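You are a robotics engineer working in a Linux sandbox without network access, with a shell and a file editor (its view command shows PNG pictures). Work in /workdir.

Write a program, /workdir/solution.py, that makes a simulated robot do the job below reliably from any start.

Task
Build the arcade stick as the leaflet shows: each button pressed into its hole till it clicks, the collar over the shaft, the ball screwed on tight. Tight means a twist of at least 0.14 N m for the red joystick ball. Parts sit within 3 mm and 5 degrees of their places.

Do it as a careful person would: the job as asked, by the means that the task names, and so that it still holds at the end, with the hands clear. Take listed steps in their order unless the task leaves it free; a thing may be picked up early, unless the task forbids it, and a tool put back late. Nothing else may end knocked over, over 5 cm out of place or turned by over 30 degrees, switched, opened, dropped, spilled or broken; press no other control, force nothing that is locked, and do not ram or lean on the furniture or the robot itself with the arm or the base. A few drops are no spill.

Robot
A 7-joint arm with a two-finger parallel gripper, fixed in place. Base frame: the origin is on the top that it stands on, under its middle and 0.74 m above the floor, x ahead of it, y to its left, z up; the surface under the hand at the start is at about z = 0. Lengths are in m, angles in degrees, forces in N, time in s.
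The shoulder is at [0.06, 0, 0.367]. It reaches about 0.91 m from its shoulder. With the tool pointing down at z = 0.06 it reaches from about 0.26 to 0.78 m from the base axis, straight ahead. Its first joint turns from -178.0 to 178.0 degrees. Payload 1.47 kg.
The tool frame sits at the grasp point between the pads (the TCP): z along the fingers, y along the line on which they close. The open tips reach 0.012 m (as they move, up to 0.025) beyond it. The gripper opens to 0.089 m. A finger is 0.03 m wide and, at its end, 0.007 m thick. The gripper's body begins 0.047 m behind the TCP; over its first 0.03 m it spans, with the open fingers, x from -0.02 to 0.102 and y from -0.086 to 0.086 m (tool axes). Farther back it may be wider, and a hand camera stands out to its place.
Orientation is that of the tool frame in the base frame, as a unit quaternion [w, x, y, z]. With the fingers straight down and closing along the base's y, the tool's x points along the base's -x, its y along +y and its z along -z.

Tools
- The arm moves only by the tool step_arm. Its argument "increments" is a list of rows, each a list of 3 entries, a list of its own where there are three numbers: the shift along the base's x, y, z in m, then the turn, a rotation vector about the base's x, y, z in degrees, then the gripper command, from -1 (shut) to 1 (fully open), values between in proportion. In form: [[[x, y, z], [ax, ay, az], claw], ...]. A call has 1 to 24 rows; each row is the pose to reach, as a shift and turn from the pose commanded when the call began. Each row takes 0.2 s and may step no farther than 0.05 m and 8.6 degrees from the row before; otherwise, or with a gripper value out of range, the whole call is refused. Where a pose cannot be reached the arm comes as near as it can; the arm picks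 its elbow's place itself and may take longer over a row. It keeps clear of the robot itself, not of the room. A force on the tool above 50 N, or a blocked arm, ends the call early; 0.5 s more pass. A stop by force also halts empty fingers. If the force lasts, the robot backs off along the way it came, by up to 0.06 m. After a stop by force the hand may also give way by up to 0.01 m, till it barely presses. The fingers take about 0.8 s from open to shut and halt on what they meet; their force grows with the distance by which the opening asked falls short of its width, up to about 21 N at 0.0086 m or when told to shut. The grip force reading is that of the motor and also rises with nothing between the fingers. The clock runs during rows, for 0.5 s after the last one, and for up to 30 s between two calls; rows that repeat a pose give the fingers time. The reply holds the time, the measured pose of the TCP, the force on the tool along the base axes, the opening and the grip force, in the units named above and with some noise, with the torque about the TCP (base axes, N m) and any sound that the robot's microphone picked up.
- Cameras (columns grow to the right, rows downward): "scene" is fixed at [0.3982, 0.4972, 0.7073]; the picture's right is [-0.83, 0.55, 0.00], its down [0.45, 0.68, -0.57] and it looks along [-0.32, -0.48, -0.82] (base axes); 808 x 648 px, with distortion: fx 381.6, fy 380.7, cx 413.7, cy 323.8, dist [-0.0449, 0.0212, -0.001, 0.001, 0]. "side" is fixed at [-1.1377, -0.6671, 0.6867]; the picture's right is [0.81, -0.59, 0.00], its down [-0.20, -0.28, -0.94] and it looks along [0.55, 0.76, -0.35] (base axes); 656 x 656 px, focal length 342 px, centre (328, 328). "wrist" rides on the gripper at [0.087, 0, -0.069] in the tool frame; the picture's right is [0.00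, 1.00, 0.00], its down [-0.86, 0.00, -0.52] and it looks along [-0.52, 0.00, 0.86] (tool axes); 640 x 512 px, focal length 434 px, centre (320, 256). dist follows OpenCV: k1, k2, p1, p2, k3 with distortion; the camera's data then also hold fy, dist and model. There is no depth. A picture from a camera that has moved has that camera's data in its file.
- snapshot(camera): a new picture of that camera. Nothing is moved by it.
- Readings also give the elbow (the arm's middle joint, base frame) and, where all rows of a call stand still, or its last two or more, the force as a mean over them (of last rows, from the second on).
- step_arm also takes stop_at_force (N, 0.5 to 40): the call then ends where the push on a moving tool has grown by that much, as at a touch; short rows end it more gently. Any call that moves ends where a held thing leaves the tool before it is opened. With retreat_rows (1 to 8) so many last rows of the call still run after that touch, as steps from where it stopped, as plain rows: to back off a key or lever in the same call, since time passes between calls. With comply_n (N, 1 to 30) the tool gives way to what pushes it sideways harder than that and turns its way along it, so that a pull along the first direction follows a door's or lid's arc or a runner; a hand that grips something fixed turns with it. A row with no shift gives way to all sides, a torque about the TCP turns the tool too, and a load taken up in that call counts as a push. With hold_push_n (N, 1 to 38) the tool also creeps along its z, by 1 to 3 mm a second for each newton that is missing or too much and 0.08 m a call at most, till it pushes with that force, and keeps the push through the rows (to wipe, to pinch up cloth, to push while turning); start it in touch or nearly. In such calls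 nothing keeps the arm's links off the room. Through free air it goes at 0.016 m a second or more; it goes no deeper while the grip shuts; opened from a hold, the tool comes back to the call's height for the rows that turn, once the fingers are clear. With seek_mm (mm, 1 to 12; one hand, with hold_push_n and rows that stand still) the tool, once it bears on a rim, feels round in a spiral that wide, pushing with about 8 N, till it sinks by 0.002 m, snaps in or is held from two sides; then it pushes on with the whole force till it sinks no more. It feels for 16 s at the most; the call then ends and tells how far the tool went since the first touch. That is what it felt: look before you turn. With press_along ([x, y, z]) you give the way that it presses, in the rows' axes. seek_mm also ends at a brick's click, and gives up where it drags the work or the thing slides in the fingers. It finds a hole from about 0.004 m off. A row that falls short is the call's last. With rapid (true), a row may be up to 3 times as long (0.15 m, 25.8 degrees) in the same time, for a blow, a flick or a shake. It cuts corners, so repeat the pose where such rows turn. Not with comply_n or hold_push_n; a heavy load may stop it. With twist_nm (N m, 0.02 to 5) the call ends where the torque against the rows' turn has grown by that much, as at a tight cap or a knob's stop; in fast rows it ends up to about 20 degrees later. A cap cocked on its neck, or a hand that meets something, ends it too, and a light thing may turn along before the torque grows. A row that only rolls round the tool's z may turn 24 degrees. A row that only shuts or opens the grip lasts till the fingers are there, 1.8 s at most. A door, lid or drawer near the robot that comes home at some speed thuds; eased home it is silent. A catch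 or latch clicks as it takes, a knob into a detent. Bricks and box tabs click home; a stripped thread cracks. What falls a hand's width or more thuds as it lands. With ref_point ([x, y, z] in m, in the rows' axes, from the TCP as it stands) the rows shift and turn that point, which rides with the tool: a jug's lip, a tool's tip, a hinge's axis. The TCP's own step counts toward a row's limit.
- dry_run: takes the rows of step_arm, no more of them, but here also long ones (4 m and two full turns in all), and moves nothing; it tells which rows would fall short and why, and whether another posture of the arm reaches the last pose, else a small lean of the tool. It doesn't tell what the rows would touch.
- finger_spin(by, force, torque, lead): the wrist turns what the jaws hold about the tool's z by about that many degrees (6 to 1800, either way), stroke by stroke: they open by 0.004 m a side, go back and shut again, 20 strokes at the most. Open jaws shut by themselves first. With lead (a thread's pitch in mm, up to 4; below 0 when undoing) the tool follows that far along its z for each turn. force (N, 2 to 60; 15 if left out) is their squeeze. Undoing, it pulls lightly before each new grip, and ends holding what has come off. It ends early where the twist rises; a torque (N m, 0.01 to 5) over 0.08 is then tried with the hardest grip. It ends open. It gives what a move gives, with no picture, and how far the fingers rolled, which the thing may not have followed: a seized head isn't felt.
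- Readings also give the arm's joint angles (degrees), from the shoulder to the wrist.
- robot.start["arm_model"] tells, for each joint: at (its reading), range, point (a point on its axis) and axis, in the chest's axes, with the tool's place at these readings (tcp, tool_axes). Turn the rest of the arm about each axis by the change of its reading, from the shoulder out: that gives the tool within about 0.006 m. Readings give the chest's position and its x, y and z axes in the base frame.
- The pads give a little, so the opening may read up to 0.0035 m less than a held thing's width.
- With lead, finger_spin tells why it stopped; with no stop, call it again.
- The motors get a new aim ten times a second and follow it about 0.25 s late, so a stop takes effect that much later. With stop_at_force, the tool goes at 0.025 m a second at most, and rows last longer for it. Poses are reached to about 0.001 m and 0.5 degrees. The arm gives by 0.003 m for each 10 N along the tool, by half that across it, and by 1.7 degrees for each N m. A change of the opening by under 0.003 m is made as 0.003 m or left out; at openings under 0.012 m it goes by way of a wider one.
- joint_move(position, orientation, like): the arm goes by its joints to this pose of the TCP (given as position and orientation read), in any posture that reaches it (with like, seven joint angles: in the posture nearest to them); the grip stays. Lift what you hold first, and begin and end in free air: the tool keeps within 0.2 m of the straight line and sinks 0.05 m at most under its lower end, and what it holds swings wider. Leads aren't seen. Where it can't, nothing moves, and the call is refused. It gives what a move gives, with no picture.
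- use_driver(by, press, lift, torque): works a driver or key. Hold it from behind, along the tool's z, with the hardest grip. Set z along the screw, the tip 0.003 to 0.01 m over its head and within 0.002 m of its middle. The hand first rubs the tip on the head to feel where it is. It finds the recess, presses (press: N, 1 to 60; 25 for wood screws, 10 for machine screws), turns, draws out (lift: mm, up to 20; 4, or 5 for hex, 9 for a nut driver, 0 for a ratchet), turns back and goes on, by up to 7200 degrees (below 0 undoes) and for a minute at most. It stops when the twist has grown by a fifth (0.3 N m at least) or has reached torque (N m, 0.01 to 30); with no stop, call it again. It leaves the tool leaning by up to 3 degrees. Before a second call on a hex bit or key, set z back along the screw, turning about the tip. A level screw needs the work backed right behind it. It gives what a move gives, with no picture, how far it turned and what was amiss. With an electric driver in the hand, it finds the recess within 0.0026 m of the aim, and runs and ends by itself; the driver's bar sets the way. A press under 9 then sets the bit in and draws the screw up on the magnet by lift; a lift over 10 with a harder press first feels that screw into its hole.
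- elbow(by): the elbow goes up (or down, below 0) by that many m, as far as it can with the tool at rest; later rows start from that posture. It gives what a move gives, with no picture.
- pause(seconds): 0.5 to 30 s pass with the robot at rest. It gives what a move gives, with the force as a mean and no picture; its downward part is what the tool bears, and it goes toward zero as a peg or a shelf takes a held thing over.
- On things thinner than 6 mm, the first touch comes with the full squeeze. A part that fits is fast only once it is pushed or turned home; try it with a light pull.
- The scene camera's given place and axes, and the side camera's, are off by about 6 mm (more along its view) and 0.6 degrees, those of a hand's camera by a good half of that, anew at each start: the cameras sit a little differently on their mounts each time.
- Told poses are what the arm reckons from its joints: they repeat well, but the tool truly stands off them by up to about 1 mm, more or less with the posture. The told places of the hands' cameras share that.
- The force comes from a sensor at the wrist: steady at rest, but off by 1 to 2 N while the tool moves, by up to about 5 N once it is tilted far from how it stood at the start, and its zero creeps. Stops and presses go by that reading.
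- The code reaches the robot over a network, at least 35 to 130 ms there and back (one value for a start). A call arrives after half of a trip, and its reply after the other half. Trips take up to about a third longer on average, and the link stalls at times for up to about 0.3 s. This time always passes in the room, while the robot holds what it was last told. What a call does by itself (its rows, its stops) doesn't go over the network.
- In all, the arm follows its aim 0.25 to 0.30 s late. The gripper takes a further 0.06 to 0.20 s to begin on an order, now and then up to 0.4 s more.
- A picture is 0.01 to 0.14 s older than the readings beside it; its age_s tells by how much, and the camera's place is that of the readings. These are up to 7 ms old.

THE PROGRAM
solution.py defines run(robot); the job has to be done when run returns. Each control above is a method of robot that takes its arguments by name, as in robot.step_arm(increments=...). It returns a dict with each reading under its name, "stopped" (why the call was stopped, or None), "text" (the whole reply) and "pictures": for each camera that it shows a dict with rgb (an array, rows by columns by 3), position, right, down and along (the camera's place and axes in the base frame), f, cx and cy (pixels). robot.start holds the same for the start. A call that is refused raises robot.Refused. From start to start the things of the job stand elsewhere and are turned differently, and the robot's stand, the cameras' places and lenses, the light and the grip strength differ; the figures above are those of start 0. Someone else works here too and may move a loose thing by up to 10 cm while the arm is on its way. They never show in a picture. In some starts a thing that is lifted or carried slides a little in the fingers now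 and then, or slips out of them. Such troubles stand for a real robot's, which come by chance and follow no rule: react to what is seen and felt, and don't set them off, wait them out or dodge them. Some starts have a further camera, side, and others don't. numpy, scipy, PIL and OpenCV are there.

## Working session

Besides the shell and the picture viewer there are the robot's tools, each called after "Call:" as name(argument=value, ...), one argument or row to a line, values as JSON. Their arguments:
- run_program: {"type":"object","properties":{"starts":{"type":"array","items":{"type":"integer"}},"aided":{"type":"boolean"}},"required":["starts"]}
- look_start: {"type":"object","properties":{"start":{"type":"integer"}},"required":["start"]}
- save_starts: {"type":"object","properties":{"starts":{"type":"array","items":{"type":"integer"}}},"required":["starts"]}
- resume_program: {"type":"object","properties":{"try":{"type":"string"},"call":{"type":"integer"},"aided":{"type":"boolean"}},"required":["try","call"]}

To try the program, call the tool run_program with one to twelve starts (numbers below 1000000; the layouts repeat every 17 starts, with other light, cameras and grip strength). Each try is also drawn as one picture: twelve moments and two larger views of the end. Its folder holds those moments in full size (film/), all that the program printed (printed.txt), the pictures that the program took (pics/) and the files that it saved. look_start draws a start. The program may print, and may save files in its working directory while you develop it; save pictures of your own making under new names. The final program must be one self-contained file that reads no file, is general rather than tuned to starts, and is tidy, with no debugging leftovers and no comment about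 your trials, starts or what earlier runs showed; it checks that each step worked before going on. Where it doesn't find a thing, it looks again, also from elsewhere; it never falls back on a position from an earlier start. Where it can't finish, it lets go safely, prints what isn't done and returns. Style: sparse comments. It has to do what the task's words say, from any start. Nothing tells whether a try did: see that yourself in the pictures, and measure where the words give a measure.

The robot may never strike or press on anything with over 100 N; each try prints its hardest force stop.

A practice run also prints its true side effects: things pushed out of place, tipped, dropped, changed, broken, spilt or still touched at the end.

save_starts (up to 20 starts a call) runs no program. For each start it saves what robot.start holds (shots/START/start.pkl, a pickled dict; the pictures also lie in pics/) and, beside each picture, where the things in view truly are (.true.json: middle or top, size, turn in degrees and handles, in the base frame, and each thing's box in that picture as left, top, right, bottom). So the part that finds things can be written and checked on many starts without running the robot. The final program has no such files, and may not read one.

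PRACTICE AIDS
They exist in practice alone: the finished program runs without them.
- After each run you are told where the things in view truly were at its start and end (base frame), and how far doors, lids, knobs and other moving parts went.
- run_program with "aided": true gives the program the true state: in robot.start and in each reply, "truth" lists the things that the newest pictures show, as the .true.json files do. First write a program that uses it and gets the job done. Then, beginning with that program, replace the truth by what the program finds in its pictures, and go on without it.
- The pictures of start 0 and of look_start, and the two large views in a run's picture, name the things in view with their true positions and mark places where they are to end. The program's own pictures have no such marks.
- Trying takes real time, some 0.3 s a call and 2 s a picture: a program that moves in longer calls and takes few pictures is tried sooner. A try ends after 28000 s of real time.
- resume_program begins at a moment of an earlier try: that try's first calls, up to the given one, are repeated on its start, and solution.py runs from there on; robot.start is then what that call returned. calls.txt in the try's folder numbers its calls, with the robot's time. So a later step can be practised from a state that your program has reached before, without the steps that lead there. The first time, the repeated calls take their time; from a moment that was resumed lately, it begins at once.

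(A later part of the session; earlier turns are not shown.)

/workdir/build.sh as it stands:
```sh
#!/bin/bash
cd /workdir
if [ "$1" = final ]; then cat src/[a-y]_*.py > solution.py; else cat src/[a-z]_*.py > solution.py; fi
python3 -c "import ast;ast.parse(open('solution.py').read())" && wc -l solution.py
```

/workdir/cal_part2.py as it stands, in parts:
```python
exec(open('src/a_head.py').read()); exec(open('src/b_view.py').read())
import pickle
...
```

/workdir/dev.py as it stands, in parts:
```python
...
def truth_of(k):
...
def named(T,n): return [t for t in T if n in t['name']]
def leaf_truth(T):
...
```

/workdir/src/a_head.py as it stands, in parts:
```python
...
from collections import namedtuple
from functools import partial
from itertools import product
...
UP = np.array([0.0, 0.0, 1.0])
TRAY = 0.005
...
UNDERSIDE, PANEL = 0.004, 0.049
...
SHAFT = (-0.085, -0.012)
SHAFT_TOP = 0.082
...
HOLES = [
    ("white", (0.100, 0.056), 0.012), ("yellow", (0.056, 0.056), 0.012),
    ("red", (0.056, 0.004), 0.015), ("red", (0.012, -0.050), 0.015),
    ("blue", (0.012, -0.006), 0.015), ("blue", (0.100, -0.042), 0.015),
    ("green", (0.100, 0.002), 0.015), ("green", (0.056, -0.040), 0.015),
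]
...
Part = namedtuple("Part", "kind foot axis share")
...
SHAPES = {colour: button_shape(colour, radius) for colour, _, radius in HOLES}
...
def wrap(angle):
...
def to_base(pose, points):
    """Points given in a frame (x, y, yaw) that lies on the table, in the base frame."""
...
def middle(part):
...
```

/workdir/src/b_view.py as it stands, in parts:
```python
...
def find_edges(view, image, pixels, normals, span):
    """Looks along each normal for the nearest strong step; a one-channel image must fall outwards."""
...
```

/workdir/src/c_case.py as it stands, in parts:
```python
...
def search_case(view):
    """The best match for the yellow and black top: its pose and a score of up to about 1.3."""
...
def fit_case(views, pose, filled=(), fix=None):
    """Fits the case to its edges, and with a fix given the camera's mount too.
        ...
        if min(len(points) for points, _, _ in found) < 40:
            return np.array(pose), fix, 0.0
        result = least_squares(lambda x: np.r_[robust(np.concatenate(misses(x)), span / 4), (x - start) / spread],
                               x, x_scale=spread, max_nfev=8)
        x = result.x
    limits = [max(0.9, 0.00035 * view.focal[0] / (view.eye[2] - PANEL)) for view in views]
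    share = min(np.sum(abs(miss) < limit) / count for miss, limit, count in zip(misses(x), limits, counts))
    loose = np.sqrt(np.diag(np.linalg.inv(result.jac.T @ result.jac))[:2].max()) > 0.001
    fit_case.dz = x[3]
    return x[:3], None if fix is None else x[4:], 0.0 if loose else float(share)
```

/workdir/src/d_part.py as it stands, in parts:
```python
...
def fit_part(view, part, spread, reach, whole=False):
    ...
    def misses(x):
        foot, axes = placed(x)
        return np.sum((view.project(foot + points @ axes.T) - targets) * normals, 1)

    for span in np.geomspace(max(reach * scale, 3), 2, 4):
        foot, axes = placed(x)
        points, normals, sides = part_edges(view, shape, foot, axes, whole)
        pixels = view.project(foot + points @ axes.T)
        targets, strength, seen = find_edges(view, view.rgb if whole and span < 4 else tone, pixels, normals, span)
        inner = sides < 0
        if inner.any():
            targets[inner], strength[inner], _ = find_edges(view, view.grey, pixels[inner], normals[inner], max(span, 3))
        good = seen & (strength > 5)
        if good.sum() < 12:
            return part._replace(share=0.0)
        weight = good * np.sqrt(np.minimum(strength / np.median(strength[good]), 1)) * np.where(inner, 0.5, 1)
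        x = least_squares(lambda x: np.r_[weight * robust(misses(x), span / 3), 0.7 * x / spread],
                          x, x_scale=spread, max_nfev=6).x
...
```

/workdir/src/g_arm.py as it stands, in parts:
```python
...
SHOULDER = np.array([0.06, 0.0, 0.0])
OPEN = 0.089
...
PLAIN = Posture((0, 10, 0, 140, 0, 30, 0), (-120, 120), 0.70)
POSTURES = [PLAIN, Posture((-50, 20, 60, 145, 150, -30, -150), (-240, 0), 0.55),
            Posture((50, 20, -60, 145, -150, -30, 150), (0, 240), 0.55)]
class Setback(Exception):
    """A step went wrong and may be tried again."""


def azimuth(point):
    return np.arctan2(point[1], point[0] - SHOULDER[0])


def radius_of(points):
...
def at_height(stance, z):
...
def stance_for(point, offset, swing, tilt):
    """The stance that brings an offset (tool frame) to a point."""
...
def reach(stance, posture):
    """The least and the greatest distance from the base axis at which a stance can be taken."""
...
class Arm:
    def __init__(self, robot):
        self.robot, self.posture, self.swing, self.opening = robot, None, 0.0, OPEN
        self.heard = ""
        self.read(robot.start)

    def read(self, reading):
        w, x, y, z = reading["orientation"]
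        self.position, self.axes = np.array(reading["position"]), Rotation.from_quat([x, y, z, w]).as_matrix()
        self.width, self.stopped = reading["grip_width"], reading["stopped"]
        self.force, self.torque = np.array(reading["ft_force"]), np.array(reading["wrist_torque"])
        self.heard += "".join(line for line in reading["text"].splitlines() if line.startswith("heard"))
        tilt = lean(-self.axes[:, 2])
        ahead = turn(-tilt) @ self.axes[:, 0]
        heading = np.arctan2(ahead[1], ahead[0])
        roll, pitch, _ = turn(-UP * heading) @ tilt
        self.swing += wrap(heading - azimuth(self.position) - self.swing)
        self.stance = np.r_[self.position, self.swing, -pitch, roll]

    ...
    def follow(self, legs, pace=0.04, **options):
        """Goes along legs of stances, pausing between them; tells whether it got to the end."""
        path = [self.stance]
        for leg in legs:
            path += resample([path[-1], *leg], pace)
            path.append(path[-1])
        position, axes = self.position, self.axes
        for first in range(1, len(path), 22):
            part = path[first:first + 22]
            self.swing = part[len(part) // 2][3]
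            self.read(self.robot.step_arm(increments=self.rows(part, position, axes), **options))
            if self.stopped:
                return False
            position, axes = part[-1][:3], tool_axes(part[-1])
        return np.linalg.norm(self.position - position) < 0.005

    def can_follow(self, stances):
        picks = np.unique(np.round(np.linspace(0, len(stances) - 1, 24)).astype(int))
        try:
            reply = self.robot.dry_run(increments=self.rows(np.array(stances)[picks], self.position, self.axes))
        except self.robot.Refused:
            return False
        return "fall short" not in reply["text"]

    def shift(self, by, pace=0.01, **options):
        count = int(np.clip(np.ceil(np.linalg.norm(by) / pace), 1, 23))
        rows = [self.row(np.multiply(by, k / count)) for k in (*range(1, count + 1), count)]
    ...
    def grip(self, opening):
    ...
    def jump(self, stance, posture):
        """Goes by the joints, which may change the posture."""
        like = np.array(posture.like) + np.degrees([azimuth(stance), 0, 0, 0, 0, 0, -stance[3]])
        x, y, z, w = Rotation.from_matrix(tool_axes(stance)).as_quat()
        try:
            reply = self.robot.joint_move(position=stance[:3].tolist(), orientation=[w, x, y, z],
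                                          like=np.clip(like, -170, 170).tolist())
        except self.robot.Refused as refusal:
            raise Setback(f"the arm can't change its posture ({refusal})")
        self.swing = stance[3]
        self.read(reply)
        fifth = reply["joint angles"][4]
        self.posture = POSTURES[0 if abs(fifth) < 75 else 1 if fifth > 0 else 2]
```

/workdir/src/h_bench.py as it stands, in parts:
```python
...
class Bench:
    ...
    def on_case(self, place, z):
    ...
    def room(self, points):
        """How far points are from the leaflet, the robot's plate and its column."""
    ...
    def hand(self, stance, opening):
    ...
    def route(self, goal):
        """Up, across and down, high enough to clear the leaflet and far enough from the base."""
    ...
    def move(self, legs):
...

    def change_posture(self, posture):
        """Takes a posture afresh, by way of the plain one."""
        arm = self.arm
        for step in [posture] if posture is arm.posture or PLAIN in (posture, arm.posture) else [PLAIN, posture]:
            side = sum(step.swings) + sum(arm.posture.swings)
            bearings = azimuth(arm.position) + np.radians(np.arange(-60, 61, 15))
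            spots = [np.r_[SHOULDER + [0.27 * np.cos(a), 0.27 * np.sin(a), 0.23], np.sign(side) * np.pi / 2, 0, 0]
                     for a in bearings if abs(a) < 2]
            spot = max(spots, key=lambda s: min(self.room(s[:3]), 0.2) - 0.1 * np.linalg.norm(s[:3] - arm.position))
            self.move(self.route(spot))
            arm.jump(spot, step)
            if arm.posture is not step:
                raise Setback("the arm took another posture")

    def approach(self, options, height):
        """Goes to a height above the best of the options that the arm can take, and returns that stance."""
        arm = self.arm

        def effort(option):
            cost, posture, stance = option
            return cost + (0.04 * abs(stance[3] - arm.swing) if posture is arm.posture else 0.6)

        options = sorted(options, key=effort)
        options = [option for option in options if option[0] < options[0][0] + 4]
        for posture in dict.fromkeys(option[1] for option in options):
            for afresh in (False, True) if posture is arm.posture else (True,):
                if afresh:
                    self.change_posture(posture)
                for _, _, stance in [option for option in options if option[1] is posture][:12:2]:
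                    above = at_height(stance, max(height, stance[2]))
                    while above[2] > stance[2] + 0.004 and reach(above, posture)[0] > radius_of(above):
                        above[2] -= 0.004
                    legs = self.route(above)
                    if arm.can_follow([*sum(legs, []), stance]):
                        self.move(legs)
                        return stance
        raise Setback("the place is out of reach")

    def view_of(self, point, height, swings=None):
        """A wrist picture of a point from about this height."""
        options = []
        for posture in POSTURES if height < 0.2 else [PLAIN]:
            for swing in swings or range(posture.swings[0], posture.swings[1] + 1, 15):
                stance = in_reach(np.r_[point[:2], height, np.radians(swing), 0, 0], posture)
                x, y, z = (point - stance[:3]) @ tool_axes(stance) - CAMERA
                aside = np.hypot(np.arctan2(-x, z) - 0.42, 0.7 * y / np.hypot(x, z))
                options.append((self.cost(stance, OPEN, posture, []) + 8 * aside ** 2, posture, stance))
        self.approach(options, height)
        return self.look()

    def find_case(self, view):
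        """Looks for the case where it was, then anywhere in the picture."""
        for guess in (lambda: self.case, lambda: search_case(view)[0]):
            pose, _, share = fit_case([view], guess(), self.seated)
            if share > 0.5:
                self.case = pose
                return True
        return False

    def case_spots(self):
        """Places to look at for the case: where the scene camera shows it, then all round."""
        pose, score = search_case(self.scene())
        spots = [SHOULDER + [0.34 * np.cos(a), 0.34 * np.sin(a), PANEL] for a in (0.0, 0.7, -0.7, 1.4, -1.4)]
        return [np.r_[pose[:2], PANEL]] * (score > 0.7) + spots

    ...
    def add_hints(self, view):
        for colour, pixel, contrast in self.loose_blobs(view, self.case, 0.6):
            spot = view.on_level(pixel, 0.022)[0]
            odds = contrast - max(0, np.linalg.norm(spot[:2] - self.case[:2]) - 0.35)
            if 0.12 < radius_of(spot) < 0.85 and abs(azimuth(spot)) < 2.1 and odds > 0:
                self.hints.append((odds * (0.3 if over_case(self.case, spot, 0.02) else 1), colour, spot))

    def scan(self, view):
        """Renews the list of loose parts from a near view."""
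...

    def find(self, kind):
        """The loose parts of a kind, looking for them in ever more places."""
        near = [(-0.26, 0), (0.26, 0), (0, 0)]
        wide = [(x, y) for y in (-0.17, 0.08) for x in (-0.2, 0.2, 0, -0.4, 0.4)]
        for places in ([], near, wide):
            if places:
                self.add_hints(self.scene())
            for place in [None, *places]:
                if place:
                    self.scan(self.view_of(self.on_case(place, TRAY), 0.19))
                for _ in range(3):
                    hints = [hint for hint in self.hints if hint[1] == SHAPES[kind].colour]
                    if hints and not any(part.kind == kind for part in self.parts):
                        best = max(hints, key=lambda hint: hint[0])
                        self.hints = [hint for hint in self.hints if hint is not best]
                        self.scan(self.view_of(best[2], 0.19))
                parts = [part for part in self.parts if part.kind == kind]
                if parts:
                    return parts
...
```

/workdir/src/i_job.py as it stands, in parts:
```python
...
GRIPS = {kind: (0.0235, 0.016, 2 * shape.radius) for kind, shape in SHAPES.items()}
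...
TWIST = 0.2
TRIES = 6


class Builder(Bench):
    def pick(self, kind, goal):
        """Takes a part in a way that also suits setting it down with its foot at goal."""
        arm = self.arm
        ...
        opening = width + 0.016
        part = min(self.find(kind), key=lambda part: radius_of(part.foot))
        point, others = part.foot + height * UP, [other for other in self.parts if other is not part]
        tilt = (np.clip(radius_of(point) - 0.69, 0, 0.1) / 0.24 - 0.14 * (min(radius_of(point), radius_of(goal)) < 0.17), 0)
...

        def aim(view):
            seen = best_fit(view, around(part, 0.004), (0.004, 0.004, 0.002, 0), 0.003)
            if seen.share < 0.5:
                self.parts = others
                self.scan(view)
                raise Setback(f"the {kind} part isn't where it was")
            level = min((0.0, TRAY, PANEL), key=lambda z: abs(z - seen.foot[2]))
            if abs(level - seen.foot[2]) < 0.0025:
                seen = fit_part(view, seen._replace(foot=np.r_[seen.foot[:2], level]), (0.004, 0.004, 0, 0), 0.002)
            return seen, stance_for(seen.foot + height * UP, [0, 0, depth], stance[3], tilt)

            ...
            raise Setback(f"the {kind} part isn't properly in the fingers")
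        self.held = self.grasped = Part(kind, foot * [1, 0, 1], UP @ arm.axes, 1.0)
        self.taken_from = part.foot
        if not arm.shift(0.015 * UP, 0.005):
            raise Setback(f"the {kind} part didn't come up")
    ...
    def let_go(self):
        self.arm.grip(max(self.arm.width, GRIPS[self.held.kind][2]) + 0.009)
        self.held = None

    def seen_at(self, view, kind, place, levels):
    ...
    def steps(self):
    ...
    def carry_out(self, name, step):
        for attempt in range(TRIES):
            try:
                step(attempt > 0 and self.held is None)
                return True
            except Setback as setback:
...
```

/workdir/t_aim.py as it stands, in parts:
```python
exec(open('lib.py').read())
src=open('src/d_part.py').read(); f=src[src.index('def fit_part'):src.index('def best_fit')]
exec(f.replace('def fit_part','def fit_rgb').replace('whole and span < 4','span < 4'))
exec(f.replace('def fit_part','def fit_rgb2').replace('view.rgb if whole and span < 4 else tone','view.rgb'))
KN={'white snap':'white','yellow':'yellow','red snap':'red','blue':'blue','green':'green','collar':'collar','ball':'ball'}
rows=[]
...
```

```bash
cd /workdir && sed -n 60,135p runs/011_start8/trace.txt | cut -c1-250
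```

```text
      fit_part ball [220.1 462.9   8.8] [0. 0.] 0.48 (0.006, 0.006, 0.003, 0)
      fit_part red [214.3 535.    4.9] [0. 0.] 0.84 (0.006, 0.006, 0.003, 0)
      fit_part ball [218.6 533.9  10.4] [0. 0.] 0.68 (0.006, 0.006, 0.003, 0)
      fit_part ball [322.8 541.8   0.8] [ 0. -0.] 1.00 (0.006, 0.006, 0.003, 0)
      fit_part blue [273.4 465.5   5.7] [-0.  0.] 1.00 (0.006, 0.006, 0.003, 0)
      fit_part blue [269.7 537.5   5.4] [-0.  0.] 1.00 (0.006, 0.006, 0.003, 0)
>> approach 0.19
30 step_ 16  t=54.9 [321.6 -94.3 190.1] F [-0.1 -0.4  0.4] Tz 0.01 w=88.8 J [-32, -25, 14, 165, 10, 38, 52]  
      stance [321.4 -93.6 190. ] [-60.   0.   0.] r=0.278 best cost 0.04 room 0.109
31 snap wrist #11
>> scan
      fit_part white [319.1 -99.7   7. ] [-0. -0.] 1.00 (0.006, 0.006, 0.003, 0)
      fit_part yellow [328.6 -36.6   5.3] [ 0. -0.] 1.00 (0.006, 0.006, 0.003, 0)
      fit_part green [217.1 -73.3   5.1] [0. 0.] 1.00 (0.006, 0.006, 0.003, 0)
      fit_part green [221.3  -1.4   5.3] [0. 0.] 1.00 (0.006, 0.006, 0.003, 0)
>> approach 0.12
32 step_ 22  t=62.0 [329.7 -25.7 228.6] F [-0.5 -0.8  0.3] Tz -0.02 w=44.0 J [3, -33, -9, 163, -7, 49, -78]  
33 step_ 2  t=63.0 [330.1 -23.2 229.7] F [-0.2 -0.8  0.4] Tz -0.01 w=44.0 J [5, -33, -10, 163, -8, 49, -84]  
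34 joint 0  t=67.0 [329.  -22.1 229.9] F [-0.1 -0.7  0.3] Tz 0.0 w=44.0 J [89, 9, -99, 135, -167, -46, 74]  
36 step_ 7  t=69.1 [318.8 -99.4 119.7] F [-0.1 -0.4  0.5] Tz 0.01 w=44.0 J [17, 20, -48, 139, -148, -30, -4]  
      stance [319.1 -99.7  46.5] [150.   0.   0.] r=0.278 best cost 0.17 room 0.092
37 snap wrist #12
      fit_part white [318.5 -97.9   6.6] [0. 0.] 0.97 (0.004, 0.004, 0.002, 0)
      fit_part white [319.  -98.5   5. ] [-0. -0.] 0.97 (0.004, 0.004, 0, 0)
38 step_ 3  t=70.6 [319.3 -99.4  69.7] F [-0.3 -0.4  0.6] Tz 0.0 w=44.0 J [4, 26, -36, 140, -137, -22, -17]  
39 step_ 4 {'stop_at_force': 6} t=72.5 [319.9 -98.   44.5] F [-0.2 -0.6  0.7] Tz 0.01 w=44.0 J [-2, 29, -28, 140, -132, -18, -23]  
40 snap wrist #13
      fit_part white [318.8 -98.1   5.7] [-0. -0.] 0.36 (0.004, 0.004, 0.002, 0)
>> scan
      fit_part yellow [328.4 -35.6   5.3] [-0. -0.] 1.00 (0.006, 0.006, 0.003, 0)
!! pick the white part isn't where it was
>> recover
41 step_ 3  t=75.0 [319.7 -98.   64.6] F [-0.5 -0.7  0.2] Tz 0.02 w=44.0 J [3, 27, -35, 140, -135, -22, -19]  
>> approach 0.14
43 step_ 11  t=78.1 [299.1 117.8 139.5] F [-0.2 -0.6  0.3] Tz 0.01 w=44.0 J [61, 12, -40, 140, -163, -30, 10]  
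      stance [299.8 117.6 140. ] [150.   0.   0.] r=0.267 best cost 0.05 room 0.098
44 snap wrist #14
>> seen_at white (0.1, 0.056)
      fit_case (1, array([278.8, 231.1]), np.float64(251.03), None, 0.96)
>> pick white
>> find white
>> approach 0.19
45 dry would fall short: row 18, 20, 21, 22, 23, 24 (row 18: the arm would meet the robot's body; short by 0.01 m and 1.0 degrees; another posture of the arm reaches the last pose)
46 dry would fall short: row 18, 20, 21, 22, 23, 24 (row 18: the arm would meet the robot's body; short by 0.022 m and 2.0 degrees; another posture of the arm reaches the last pose)
47 dry would fall short: row 17, 20, 21, 22, 23, 24 (row 17: the arm would meet the robot's body; short by 0.004 m and 0.0 degrees; another posture of the arm reaches the last pose)
48 dry would fall short: row 17, 20, 21, 22, 23, 24 (row 17: the arm would meet the robot's body; short by 0.007 m and 0.0 degrees; another posture of the arm reaches the last pose)
49 dry would fall short: row 17, 20, 21, 22, 23, 24 (row 17: the arm would meet the robot's body; short by 0.009 m and 0.0 degrees; another posture of the arm reaches the last pose)
50 dry would fall short: row 17, 20, 21, 22, 23, 24 (row 17: the arm would meet the robot's body; short by 0.01 m and 0.0 degrees; another posture of the arm reaches the last pose)
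51 step_ 12  t=82.3 [326.   52.2 230.4] F [-0.5  0.   0.5] Tz 0.0 w=44.0 J [107, 7, -101, 135, -169, -46, 77]  
52 joint 0  t=83.3 [324.5  52.8 230.4] F [-0.1 -0.8  0.5] Tz 0.01 w=44.0 J [103, 12, -100, 136, -163, -47, 70]  
53 dry would fall short: row 13, 14, 15, 16, 17, 18, 19, 20, 21, 22, 23, 24 (row 13: the arm would meet the robot's body; short by 0.022 m and 8.0 degrees; another posture of the arm reaches the last pose)
54 dry would fall short: row 13, 14, 15, 16, 17, 18, 19, 20, 21, 22, 23, 24 (row 13: the arm would meet the robot's body; short by 0.019 m and 6.0 degrees; another posture of the arm reaches the last pose)
55 dry would fall short: row 13, 14, 15, 16, 17, 18, 19, 20, 21, 22, 23, 24 (row 13: the arm would meet the robot's body; short by 0.022 m and 7.0 degrees; another posture of the arm reaches the last pose)
56 dry would fall short: row 13, 14, 15, 16, 17, 18, 19, 20, 21, 22, 23, 24 (row 13: the arm would meet the robot's body; short by 0.025 m and 7.0 degrees; another posture of the arm reaches the last pose)
57 dry would fall short: row 13, 14, 15, 16, 17, 18, 19, 20, 21, 22, 23, 24 (row 13: the arm would meet the robot's body; short by 0.021 m and 5.0 degrees; another posture of the arm reaches the last pose)
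58 dry would fall short: row 13, 14, 15, 16, 17, 18, 19, 20, 21, 22, 23, 24 (row 13: the arm would meet the robot's body; short by 0.018 m and 4.0 degrees; another posture of the arm reaches the last pose)
59 step_ 2  t=84.8 [324.6  53.1 229.1] F [-0.5 -0.5  0.6] Tz -0.01 w=44.0 J [101, 13, -99, 136, -162, -47, 68]  
60 joint 0  t=88.8 [324.7  53.  229.6] F [-0.3 -0.6  0.4] Tz 0.0 w=44.0 J [12, -33, 0, 163, 0, 49, -89]  
61 dry would fall short: row 23, 24 (row 23: the arm would meet the robot's body; short by 0.012 m and 1.0 degrees; another posture of the arm reaches the last pose)
62 dry would fall short: row 23, 24 (row 23: the arm would meet the robot's body; short by 0.012 m and 1.0 degrees; another posture of the arm reaches the last pose)
63 dry would fall short: row 23, 24 (row 23: the arm would meet the robot's body; short by 0.012 m and 0.0 degrees; another posture of the arm reaches the last pose)
64 dry would fall short: row 23, 24 (row 23: the arm would meet the robot's body; short by 0.01 m and 0.0 degrees; another posture of the arm reaches the last pose)
65 dry would fall short: row 23, 24 (row 23: the arm would meet the robot's body; short by 0.012 m and 0.0 degrees; another posture of the arm reaches the last pose)
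66 dry would fall short: row 23, 24 (row 23: the arm would meet the robot's body; short by 0.012 m and 1.0 degrees; another posture of the arm reaches the last pose)
67 step_ 22  t=94.3 [324.6  53.  231. ] F [-0.3 -0.8  0.4] Tz 0.01 w=44.0 J [-19, -38, 32, 162, 24, 53, 55]  
68 step_ 3  t=95.6 [324.6  53.  230.7] F [-0.4 -0.6  0.2] Tz -0.01 w=44.0 J [-22, -39, 36, 162, 27, 54, 67]  
69 joint 0  t=99.4 [325.3  52.7 230.2] F [-0.4 -0.7  0.4] Tz 0.0 w=44.0 J [-82, 9, 99, 135, 167, -46, -75]  
71 step_ 16  t=104.1 [-135.   358.9  190.2] F [-0.4 -0.5  0.9] Tz 0.01 w=44.0 J [79, 36, 55, 108, 143, -54, 3]  
      stance [-134.6  358.4  190. ] [-150.    0.    0.] r=0.408 best cost 0.04 room 0.092
72 snap wrist #15
>> scan
73 snap scene #16
>> approach 0.19
75 step_ 13  t=114.6 [327.6 471.5 189.7] F [-0.5 -0.9  0.5] Tz 0.0 w=44.0 J [44, 60, 39, 57, 144, -72, -11]  
      stance [326.8 473.1 190. ] [-150.    0.    0.] r=0.543 best cost 0.04 room 0.144
76 snap wrist #17
```

```bash
cd /workdir && python3 - <<'E'
def sub(p,a,b,n=1):
    s=open(p).read(); assert s.count(a)>=1,(p,a); open(p,'w').write(s.replace(a,b) if n==0 else s.replace(a,b,n))
sub('src/c_case.py','    fit_case.dz = x[3]\n','')
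sub('src/d_part.py','''        targets, strength, seen = find_edges(view, view.rgb if whole and span < 4 else tone, pixels, normals, span)
''','''        image = view.rgb if span < 4 and (whole or scale > 2800) else tone
        targets, strength, seen = find_edges(view, image, pixels, normals, span)
''')
g='src/g_arm.py'
sub(g,'''        self.robot, self.posture, self.swing, self.opening = robot, None, 0.0, OPEN
        self.heard = ""
''','''        self.robot, self.posture, self.opening, self.heard = robot, None, OPEN, ""
''')
sub(g,'''        self.swing += wrap(heading - azimuth(self.position) - self.swing)
''','''        roughly = -np.radians(reading["joint angles"][4] + reading["joint angles"][6])
        self.swing = roughly + wrap(heading - azimuth(self.position) - roughly)
''')
sub(g,'''            self.swing = part[len(part) // 2][3]
''','')
sub(g,'''        """Goes by the joints, which may change the posture."""''','''        """Goes by the joints; tells whether the arm took that posture."""''')
sub(g,'''        except self.robot.Refused as refusal:
            raise Setback(f"the arm can't change its posture ({refusal})")
        self.swing = stance[3]
        self.read(reply)
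        fifth = reply["joint angles"][4]
        self.posture = POSTURES[0 if abs(fifth) < 75 else 1 if fifth > 0 else 2]''','''        except self.robot.Refused:
            return False
        self.read(reply)
        fifth = reply["joint angles"][4]
        self.posture = POSTURES[0 if abs(fifth) < 75 else 1 if fifth > 0 else 2]
        return self.posture is posture''')
sub(g,'self.robot, self.posture, self.opening, self.heard = robot, None, OPEN, ""','self.robot, self.posture, self.opening, self.heard = robot, PLAIN, OPEN, ""')
h='src/h_bench.py'
s=open(h).read()
a=s.index('    def change_posture'); b=s.index('    def view_of')
s=s[:a]+'''    def change_posture(self, posture):
        """Takes a posture afresh, by way of the plain one; tells whether that worked."""
        arm = self.arm
        for step in [posture] if posture is arm.posture or PLAIN in (posture, arm.posture) else [PLAIN, posture]:
            side = sum(step.swings) + sum(arm.posture.swings)
            bearings = np.clip(azimuth(arm.position), -0.9, 0.9) + np.radians(np.arange(-60, 61, 15))
            spots = [np.r_[SHOULDER + [0.27 * np.cos(a), 0.27 * np.sin(a), 0.23], np.sign(side) * np.pi / 2, 0, 0]
                     for a in bearings]
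            spots.sort(key=lambda s: 0.1 * np.linalg.norm(s[:3] - arm.position) - min(self.room(s[:3]), 0.2))
            for spot in spots[:3]:
                self.move(self.route(spot))
                if arm.jump(spot, step):
                    break
            else:
                return False
        return True

    def approach(self, options, height):
        """Goes to a height above the best of the options that the arm can take, and returns that stance."""
        arm = self.arm

        def effort(option):
            cost, posture, stance = option
            return cost + (0.04 * abs(stance[3] - arm.swing) if posture is arm.posture else 0.6)

        # The posture can only be changed with an empty hand.
        options = sorted((option for option in options if self.held is None or option[1] is arm.posture), key=effort)
        options = [option for option in options if option[0] < options[0][0] + 4]
        for posture in dict.fromkeys(option[1] for option in options):
            for afresh in [False] * (posture is arm.posture) + [True] * (self.held is None):
                if afresh and not self.change_posture(posture):
                    continue
                for _, _, stance in [option for option in options if option[1] is posture][:24:3]:
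                    above = at_height(stance, max(height, stance[2]))
                    while above[2] > stance[2] + 0.004 and reach(above, posture)[0] > radius_of(above):
                        above[2] -= 0.004
                    legs = self.route(above)
                    if arm.can_follow([*sum(legs, []), stance]):
                        self.move(legs)
                        return stance
        raise Setback("the place is out of reach")

'''+s[b:]
s=s.replace('for posture in POSTURES if height < 0.2 else [PLAIN]:','for posture in POSTURES if height < 0.2 or self.held is not None else [PLAIN]:')
a=s.index('    def find_case'); b=s.index('    def case_spots')
s=s[:a]+'''    def find_case(self, view):
        """Looks for the case where it was and, short of a clear match, anywhere in the picture."""
        pose, _, share = fit_case([view], self.case, self.seated)
        if share < 0.75:
            other, _, rival = fit_case([view], search_case(view)[0], self.seated)
            pose, share = (other, rival) if rival > share + 0.03 else (pose, share)
        if share > 0.55:
            self.case = pose
        return share > 0.55

'''+s[b:]
s=s.replace('abs(azimuth(spot)) < 2.1','abs(azimuth(spot)) < 1.9')
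s=s.replace('''                if place:
                    self.scan(self.view_of(self.on_case(place, TRAY), 0.19))
''','''                if place:
                    self.inspect(self.on_case(place, TRAY))
''').replace('''                        self.scan(self.view_of(best[2], 0.19))
''','''                        self.inspect(best[2])
''').replace('''    def find(self, kind):''','''    def inspect(self, point):
        with suppress(OutOfReach):
            self.scan(self.view_of(point, 0.19))

    def find(self, kind):''').replace('raise Setback("the place is out of reach")','raise OutOfReach("the place is out of reach")')
open(h,'w').write(s)
sub(g,'''    """A step went wrong and may be tried again."""
''','''    """A step went wrong and may be tried again."""


class OutOfReach(Setback):
    pass
''')
sub('src/a_head.py','from functools import partial','from contextlib import suppress\nfrom functools import partial')
j='src/i_job.py'
s=open(j).read()
a=s.index('        point, others = part.foot'); b=s.index('        def aim(view)')
s=s[:a]+'''        others, options = [other for other in self.parts if other is not part], []
        for pitch in PITCHES:
            point, offset = part.foot + height * UP, [0, 0, depth - 0.009 * abs(pitch)]
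            onward = self.options(goal + height * UP, offset, width, (pitch, 0))
            for cost, posture, stance in self.options(point, offset, opening, (pitch, 0), others):
                then = [later + 0.04 * abs(end[3] - stance[3]) for later, way, end in onward if way is posture]
                options.append((cost + min(then, default=20) + 6 * abs(pitch), posture, stance))
        arm.opening = opening
        stance = self.approach(options, 0.12)
        tilt, offset = stance[4:], [0, 0, depth - 0.009 * abs(stance[4])]

'''+s[b:]
s=s.replace('stance_for(seen.foot + height * UP, [0, 0, depth], stance[3], tilt)','stance_for(seen.foot + height * UP, offset, stance[3], tilt)')
s=s.replace('''                self.parts = others
                self.scan(view)
''','''                self.parts = others
                self.scan(view)
                self.hints.append((1, SHAPES[kind].colour, middle(part)))
''')
s=s.replace('TRIES = 6\n','TRIES = 6\nPITCHES = (0.0, -0.14, 0.14, -0.28, 0.28, -0.42, 0.42)\n')
s=s.replace('''        self.taken_from = part.foot
''','')
s=s.replace('''        self.arm.grip(max(self.arm.width, GRIPS[self.held.kind][2]) + 0.009)
        self.held = None
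''','''        self.arm.grip(max(self.arm.width, GRIPS[self.held.kind][2]) + 0.009)
        self.held = None
''')
s=s.replace('''        self.held = self.grasped = Part(kind, foot * [1, 0, 1], UP @ arm.axes, 1.0)
''','''        self.held = self.grasped = Part(kind, foot * [1, 0, 1], UP @ arm.axes, 1.0)
        self.begun = True
''')
s=s.replace('''        for attempt in range(TRIES):
            try:
                step(attempt > 0 and self.held is None)
''','''        self.begun = False
        for _ in range(TRIES):
            try:
                step(self.begun and self.held is None)
''')
open(j,'w').write(s)
E
./build.sh && cat > t_plan.py <<'E'
exec(open('lib.py').read())
import types
KN={'white snap':'white','yellow':'yellow','red snap':'red','blue':'blue','green':'green','collar':'collar','ball':'ball'}
class Stop(Exception): pass
for k in range(17):
    T=truth_of(k); c=named(T,'case')[0]; case=np.r_[c['centre'][:2],np.radians(c['yaw'])]
    b=Builder.__new__(Builder); b.case=case; b.leaflet=leaf_truth(T); b.fitted=[]; b.held=None
    b.parts=[Part(v,np.r_[t['centre'][:2],TRAY],UP,1) for n,v in KN.items() for t in named(T,n) if 'snap' in t['name'] or v in('collar','ball')]
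    b.tidy=[p.foot for p in b.parts]; b.arm=types.SimpleNamespace(posture=PLAIN,swing=0.0)
    b.find=lambda kind:[p for p in b.parts if p.kind==kind]
    def approach(options,h):
        o=min(options,key=lambda o:o[0]+(0.04*abs(o[2][3]-b.arm.swing) if o[1] is b.arm.posture else 0.6)); b.arm.posture=o[1]; b.arm.swing=o[2][3]
        p=min(b.parts,key=lambda p:np.linalg.norm((p.foot-o[2][:3])[:2])); b.parts=[q for q in b.parts if q is not p]
        out.append('%s:%d,%d,%d,%.1f'%(p.kind[:2],POSTURES.index(o[1]),np.degrees(o[2][3]),round(np.degrees(o[2][4])),o[0])); raise Stop
    b.approach=approach; out=[]; t=time.time()
    for name,step in b.steps():
        kind=name.split()[0]; goal=b.on_case(HOLES[step.args[0]][1],PANEL) if 'button' in name else b.on_case(SHAFT,SHAFT_TOP)
        try: b.pick(kind,goal)
        except Stop: pass
    print('%2d'%k,' '.join(out),'%.1fs'%(time.time()-t))
E
python3 t_plan.py
```

```text
1243 solution.py
 0 wh:1,-150,0,0.3 ye:1,-130,0,0.4 re:1,-100,0,0.1 re:1,-100,0,0.3 bl:1,-100,0,0.1 bl:1,-100,0,0.3 gr:1,0,0,1.4 gr:1,-40,0,0.6 co:1,-200,0,0.0 ba:0,80,0,0.2 15.5sTraceback (most recent call last):
  File "/workdir/t_plan.py", line 7, in <module>
    b=Builder.__new__(Builder); b.case=case; b.leaflet=leaf_truth(T); b.fitted=[]; b.held=None
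                                                       ~~~~~~~~~~^^^
  File "<string>", line 25, in leaf_truth
IndexError: list index out of range
```

```bash
cd /workdir && python3 - <<'E'
def sub(p,a,b,n=1):
    s=open(p).read(); assert s.count(a)>=1,(p,a); open(p,'w').write(s.replace(a,b) if n==0 else s.replace(a,b,n))
sub('src/i_job.py','''        for pitch in PITCHES:
''','''        for pitch in PITCHES:
            if any(option[0] < 6 * abs(pitch) for option in options):
                break
''')
sub('t_plan.py','b.leaflet=leaf_truth(T);','b.leaflet=leaf_truth(T) if named(T,"leaflet") else np.r_[to_base(case,[0,0.15,0])[:2],case[2]];')
sub('t_plan.py',"        try: b.pick(kind,goal)\n","        if not b.find(kind): continue\n        try: b.pick(kind,goal)\n")
E
./build.sh; python3 t_plan.py
```

```text
1245 solution.py
 0 wh:1,-150,0,0.3 ye:1,-130,0,0.4 re:1,-100,0,0.1 re:1,-100,0,0.3 bl:1,-100,0,0.1 bl:1,-100,0,0.3 gr:1,0,0,1.4 gr:1,-40,0,0.6 co:1,-200,0,0.0 ba:0,80,0,0.2 1.7s
 1 wh:0,59,0,0.3 ye:0,70,0,0.3 re:1,-70,0,0.2 re:1,-90,0,0.3 bl:1,-80,0,0.1 bl:1,-90,0,0.3 gr:1,-90,0,0.3 gr:1,-190,0,0.3 co:1,-190,0,0.0 ba:1,-190,0,0.1 2.9s
 2 wh:1,-130,0,0.2 ye:1,-130,0,0.3 re:1,-79,-8,1.7 re:1,-100,0,0.3 bl:1,-80,0,0.6 bl:1,-90,0,0.3 gr:1,-80,0,0.4 gr:1,-180,0,0.3 co:1,-230,0,0.1 ba:1,-210,0,0.2 3.1s
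 3 wh:1,-150,0,0.1 ye:1,-150,0,0.3 re:1,-90,0,0.1 re:1,-109,-8,1.6 bl:1,-100,0,0.1 bl:0,-59,0,1.0 gr:1,-119,0,0.2 gr:1,-220,0,0.3 co:1,-220,0,0.0 ba:0,80,0,0.2 2.6s
 4 wh:1,-150,0,0.3 ye:1,-190,0,2.8 re:1,-100,0,0.1 re:1,-30,8,2.0 bl:1,-80,0,0.1 bl:0,-29,0,1.3 gr:2,130,0,0.3 gr:2,130,0,0.3 co:0,100,0,0.1 ba:0,80,0,0.2 7.8s
 5 wh:0,0,0,0.4 ye:0,0,0,0.7 re:1,-90,0,0.2 re:1,-90,0,0.3 bl:1,-80,0,0.2 bl:1,-90,0,0.3 gr:1,-150,0,0.3 gr:1,-150,0,0.3 co:1,-220,0,0.0 ba:1,-200,0,0.2 2.6s
 6 wh:1,-150,0,0.3 ye:1,-150,0,0.1 re:1,-110,0,0.1 re:1,-110,0,0.3 bl:1,-100,0,0.1 bl:1,-100,0,0.3 gr:1,0,0,1.3 gr:1,-119,0,0.5 co:1,-200,0,0.0 ba:1,-200,0,0.2 2.8s
 7 wh:2,150,0,0.3 ye:2,180,0,0.1 re:2,119,0,0.5 re:2,160,0,0.3 bl:2,150,0,0.1 bl:2,119,0,0.2 gr:2,59,0,0.2 gr:2,100,0,0.3 co:2,119,0,0.0 ba:2,119,0,0.1 2.1s
 8 wh:1,-150,0,0.3 ye:1,-160,0,0.1 re:1,-70,0,0.2 re:1,-109,-8,1.6 bl:1,-100,0,0.2 bl:0,-29,0,0.9 gr:2,40,0,0.6 gr:2,59,0,1.0 co:2,100,0,0.0 ba:0,80,0,0.2 2.9s
 9 wh:2,150,0,0.3 ye:2,150,0,0.3 re:2,160,0,0.3 re:0,-29,0,0.3 bl:2,150,0,0.1 bl:0,-59,0,0.2 gr:2,130,0,0.3 gr:2,100,0,0.2 co:0,50,0,0.1 ba:0,90,0,0.2 3.2s
10 wh:0,70,0,0.3 ye:0,50,0,0.1 re:1,-59,0,0.2 re:1,-100,0,0.3 bl:1,-90,0,0.2 bl:1,-100,0,0.3 gr:1,-100,0,0.2 gr:1,-190,0,0.3 co:1,-220,0,0.1 ba:1,-200,0,0.2 2.6s
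11 wh:0,10,0,0.2 ye:0,59,0,0.3 re:0,-50,0,0.1 re:0,-50,8,1.8 bl:0,-50,0,0.1 bl:0,-10,8,2.7 gr:2,110,0,0.3 gr:2,110,0,0.3 co:0,100,0,0.1 ba:0,30,16,1.9 5.0s
12 wh:0,80,0,0.3 ye:2,150,0,0.1 re:2,160,0,0.3 re:2,160,0,0.3 bl:2,160,0,0.1 bl:2,160,0,0.3 gr:2,119,0,0.2 gr:2,119,0,0.3 co:2,119,0,0.0 ba:2,119,0,0.1 2.1s
13 wh:1,-180,0,0.3 ye:1,-130,0,0.5 re:1,-70,0,0.2 re:1,-100,0,0.3 bl:1,-90,0,0.1 bl:1,-100,0,0.3 gr:1,-119,0,0.1 gr:1,-119,0,0.3 co:1,-180,0,0.0 ba:1,-180,0,0.1 3.9s
14 wh:1,-150,0,0.3 ye:1,-130,0,0.1 re:1,-90,0,0.1 re:1,-100,0,0.3 bl:1,-90,0,0.1 bl:1,-100,0,0.3 gr:1,-100,0,0.2 gr:1,-200,0,0.3 co:1,-220,0,0.1 ba:1,-200,0,0.2 3.3s
15 wh:1,-150,0,0.3 ye:1,-150,0,0.1 re:1,-90,0,0.1 re:1,-100,0,0.3 bl:1,-80,0,1.3 bl:1,-90,0,0.3 gr:2,59,0,0.3 gr:2,70,0,0.5 co:2,119,0,0.0 ba:2,119,0,0.1 4.1s
16 wh:2,160,0,0.1 ye:2,210,0,0.3 re:0,-50,0,0.1 re:0,-50,0,0.3 bl:0,-50,0,1.9 bl:0,-50,0,0.3 gr:2,50,0,0.5 gr:2,100,0,0.3 co:0,100,0,0.1 ba:0,80,0,0.2 2.2s
```

```bash
cd /workdir && sed -i 's/depth - 0.009 \* abs/depth + 0.009 * abs/' src/i_job.py && grep -n "0.009 \* abs" src/i_job.py && ./build.sh
```

```text
24:            point, offset = part.foot + height * UP, [0, 0, depth + 0.009 * abs(pitch)]
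31:        tilt, offset = stance[4:], [0, 0, depth + 0.009 * abs(stance[4])]
1245 solution.py
```

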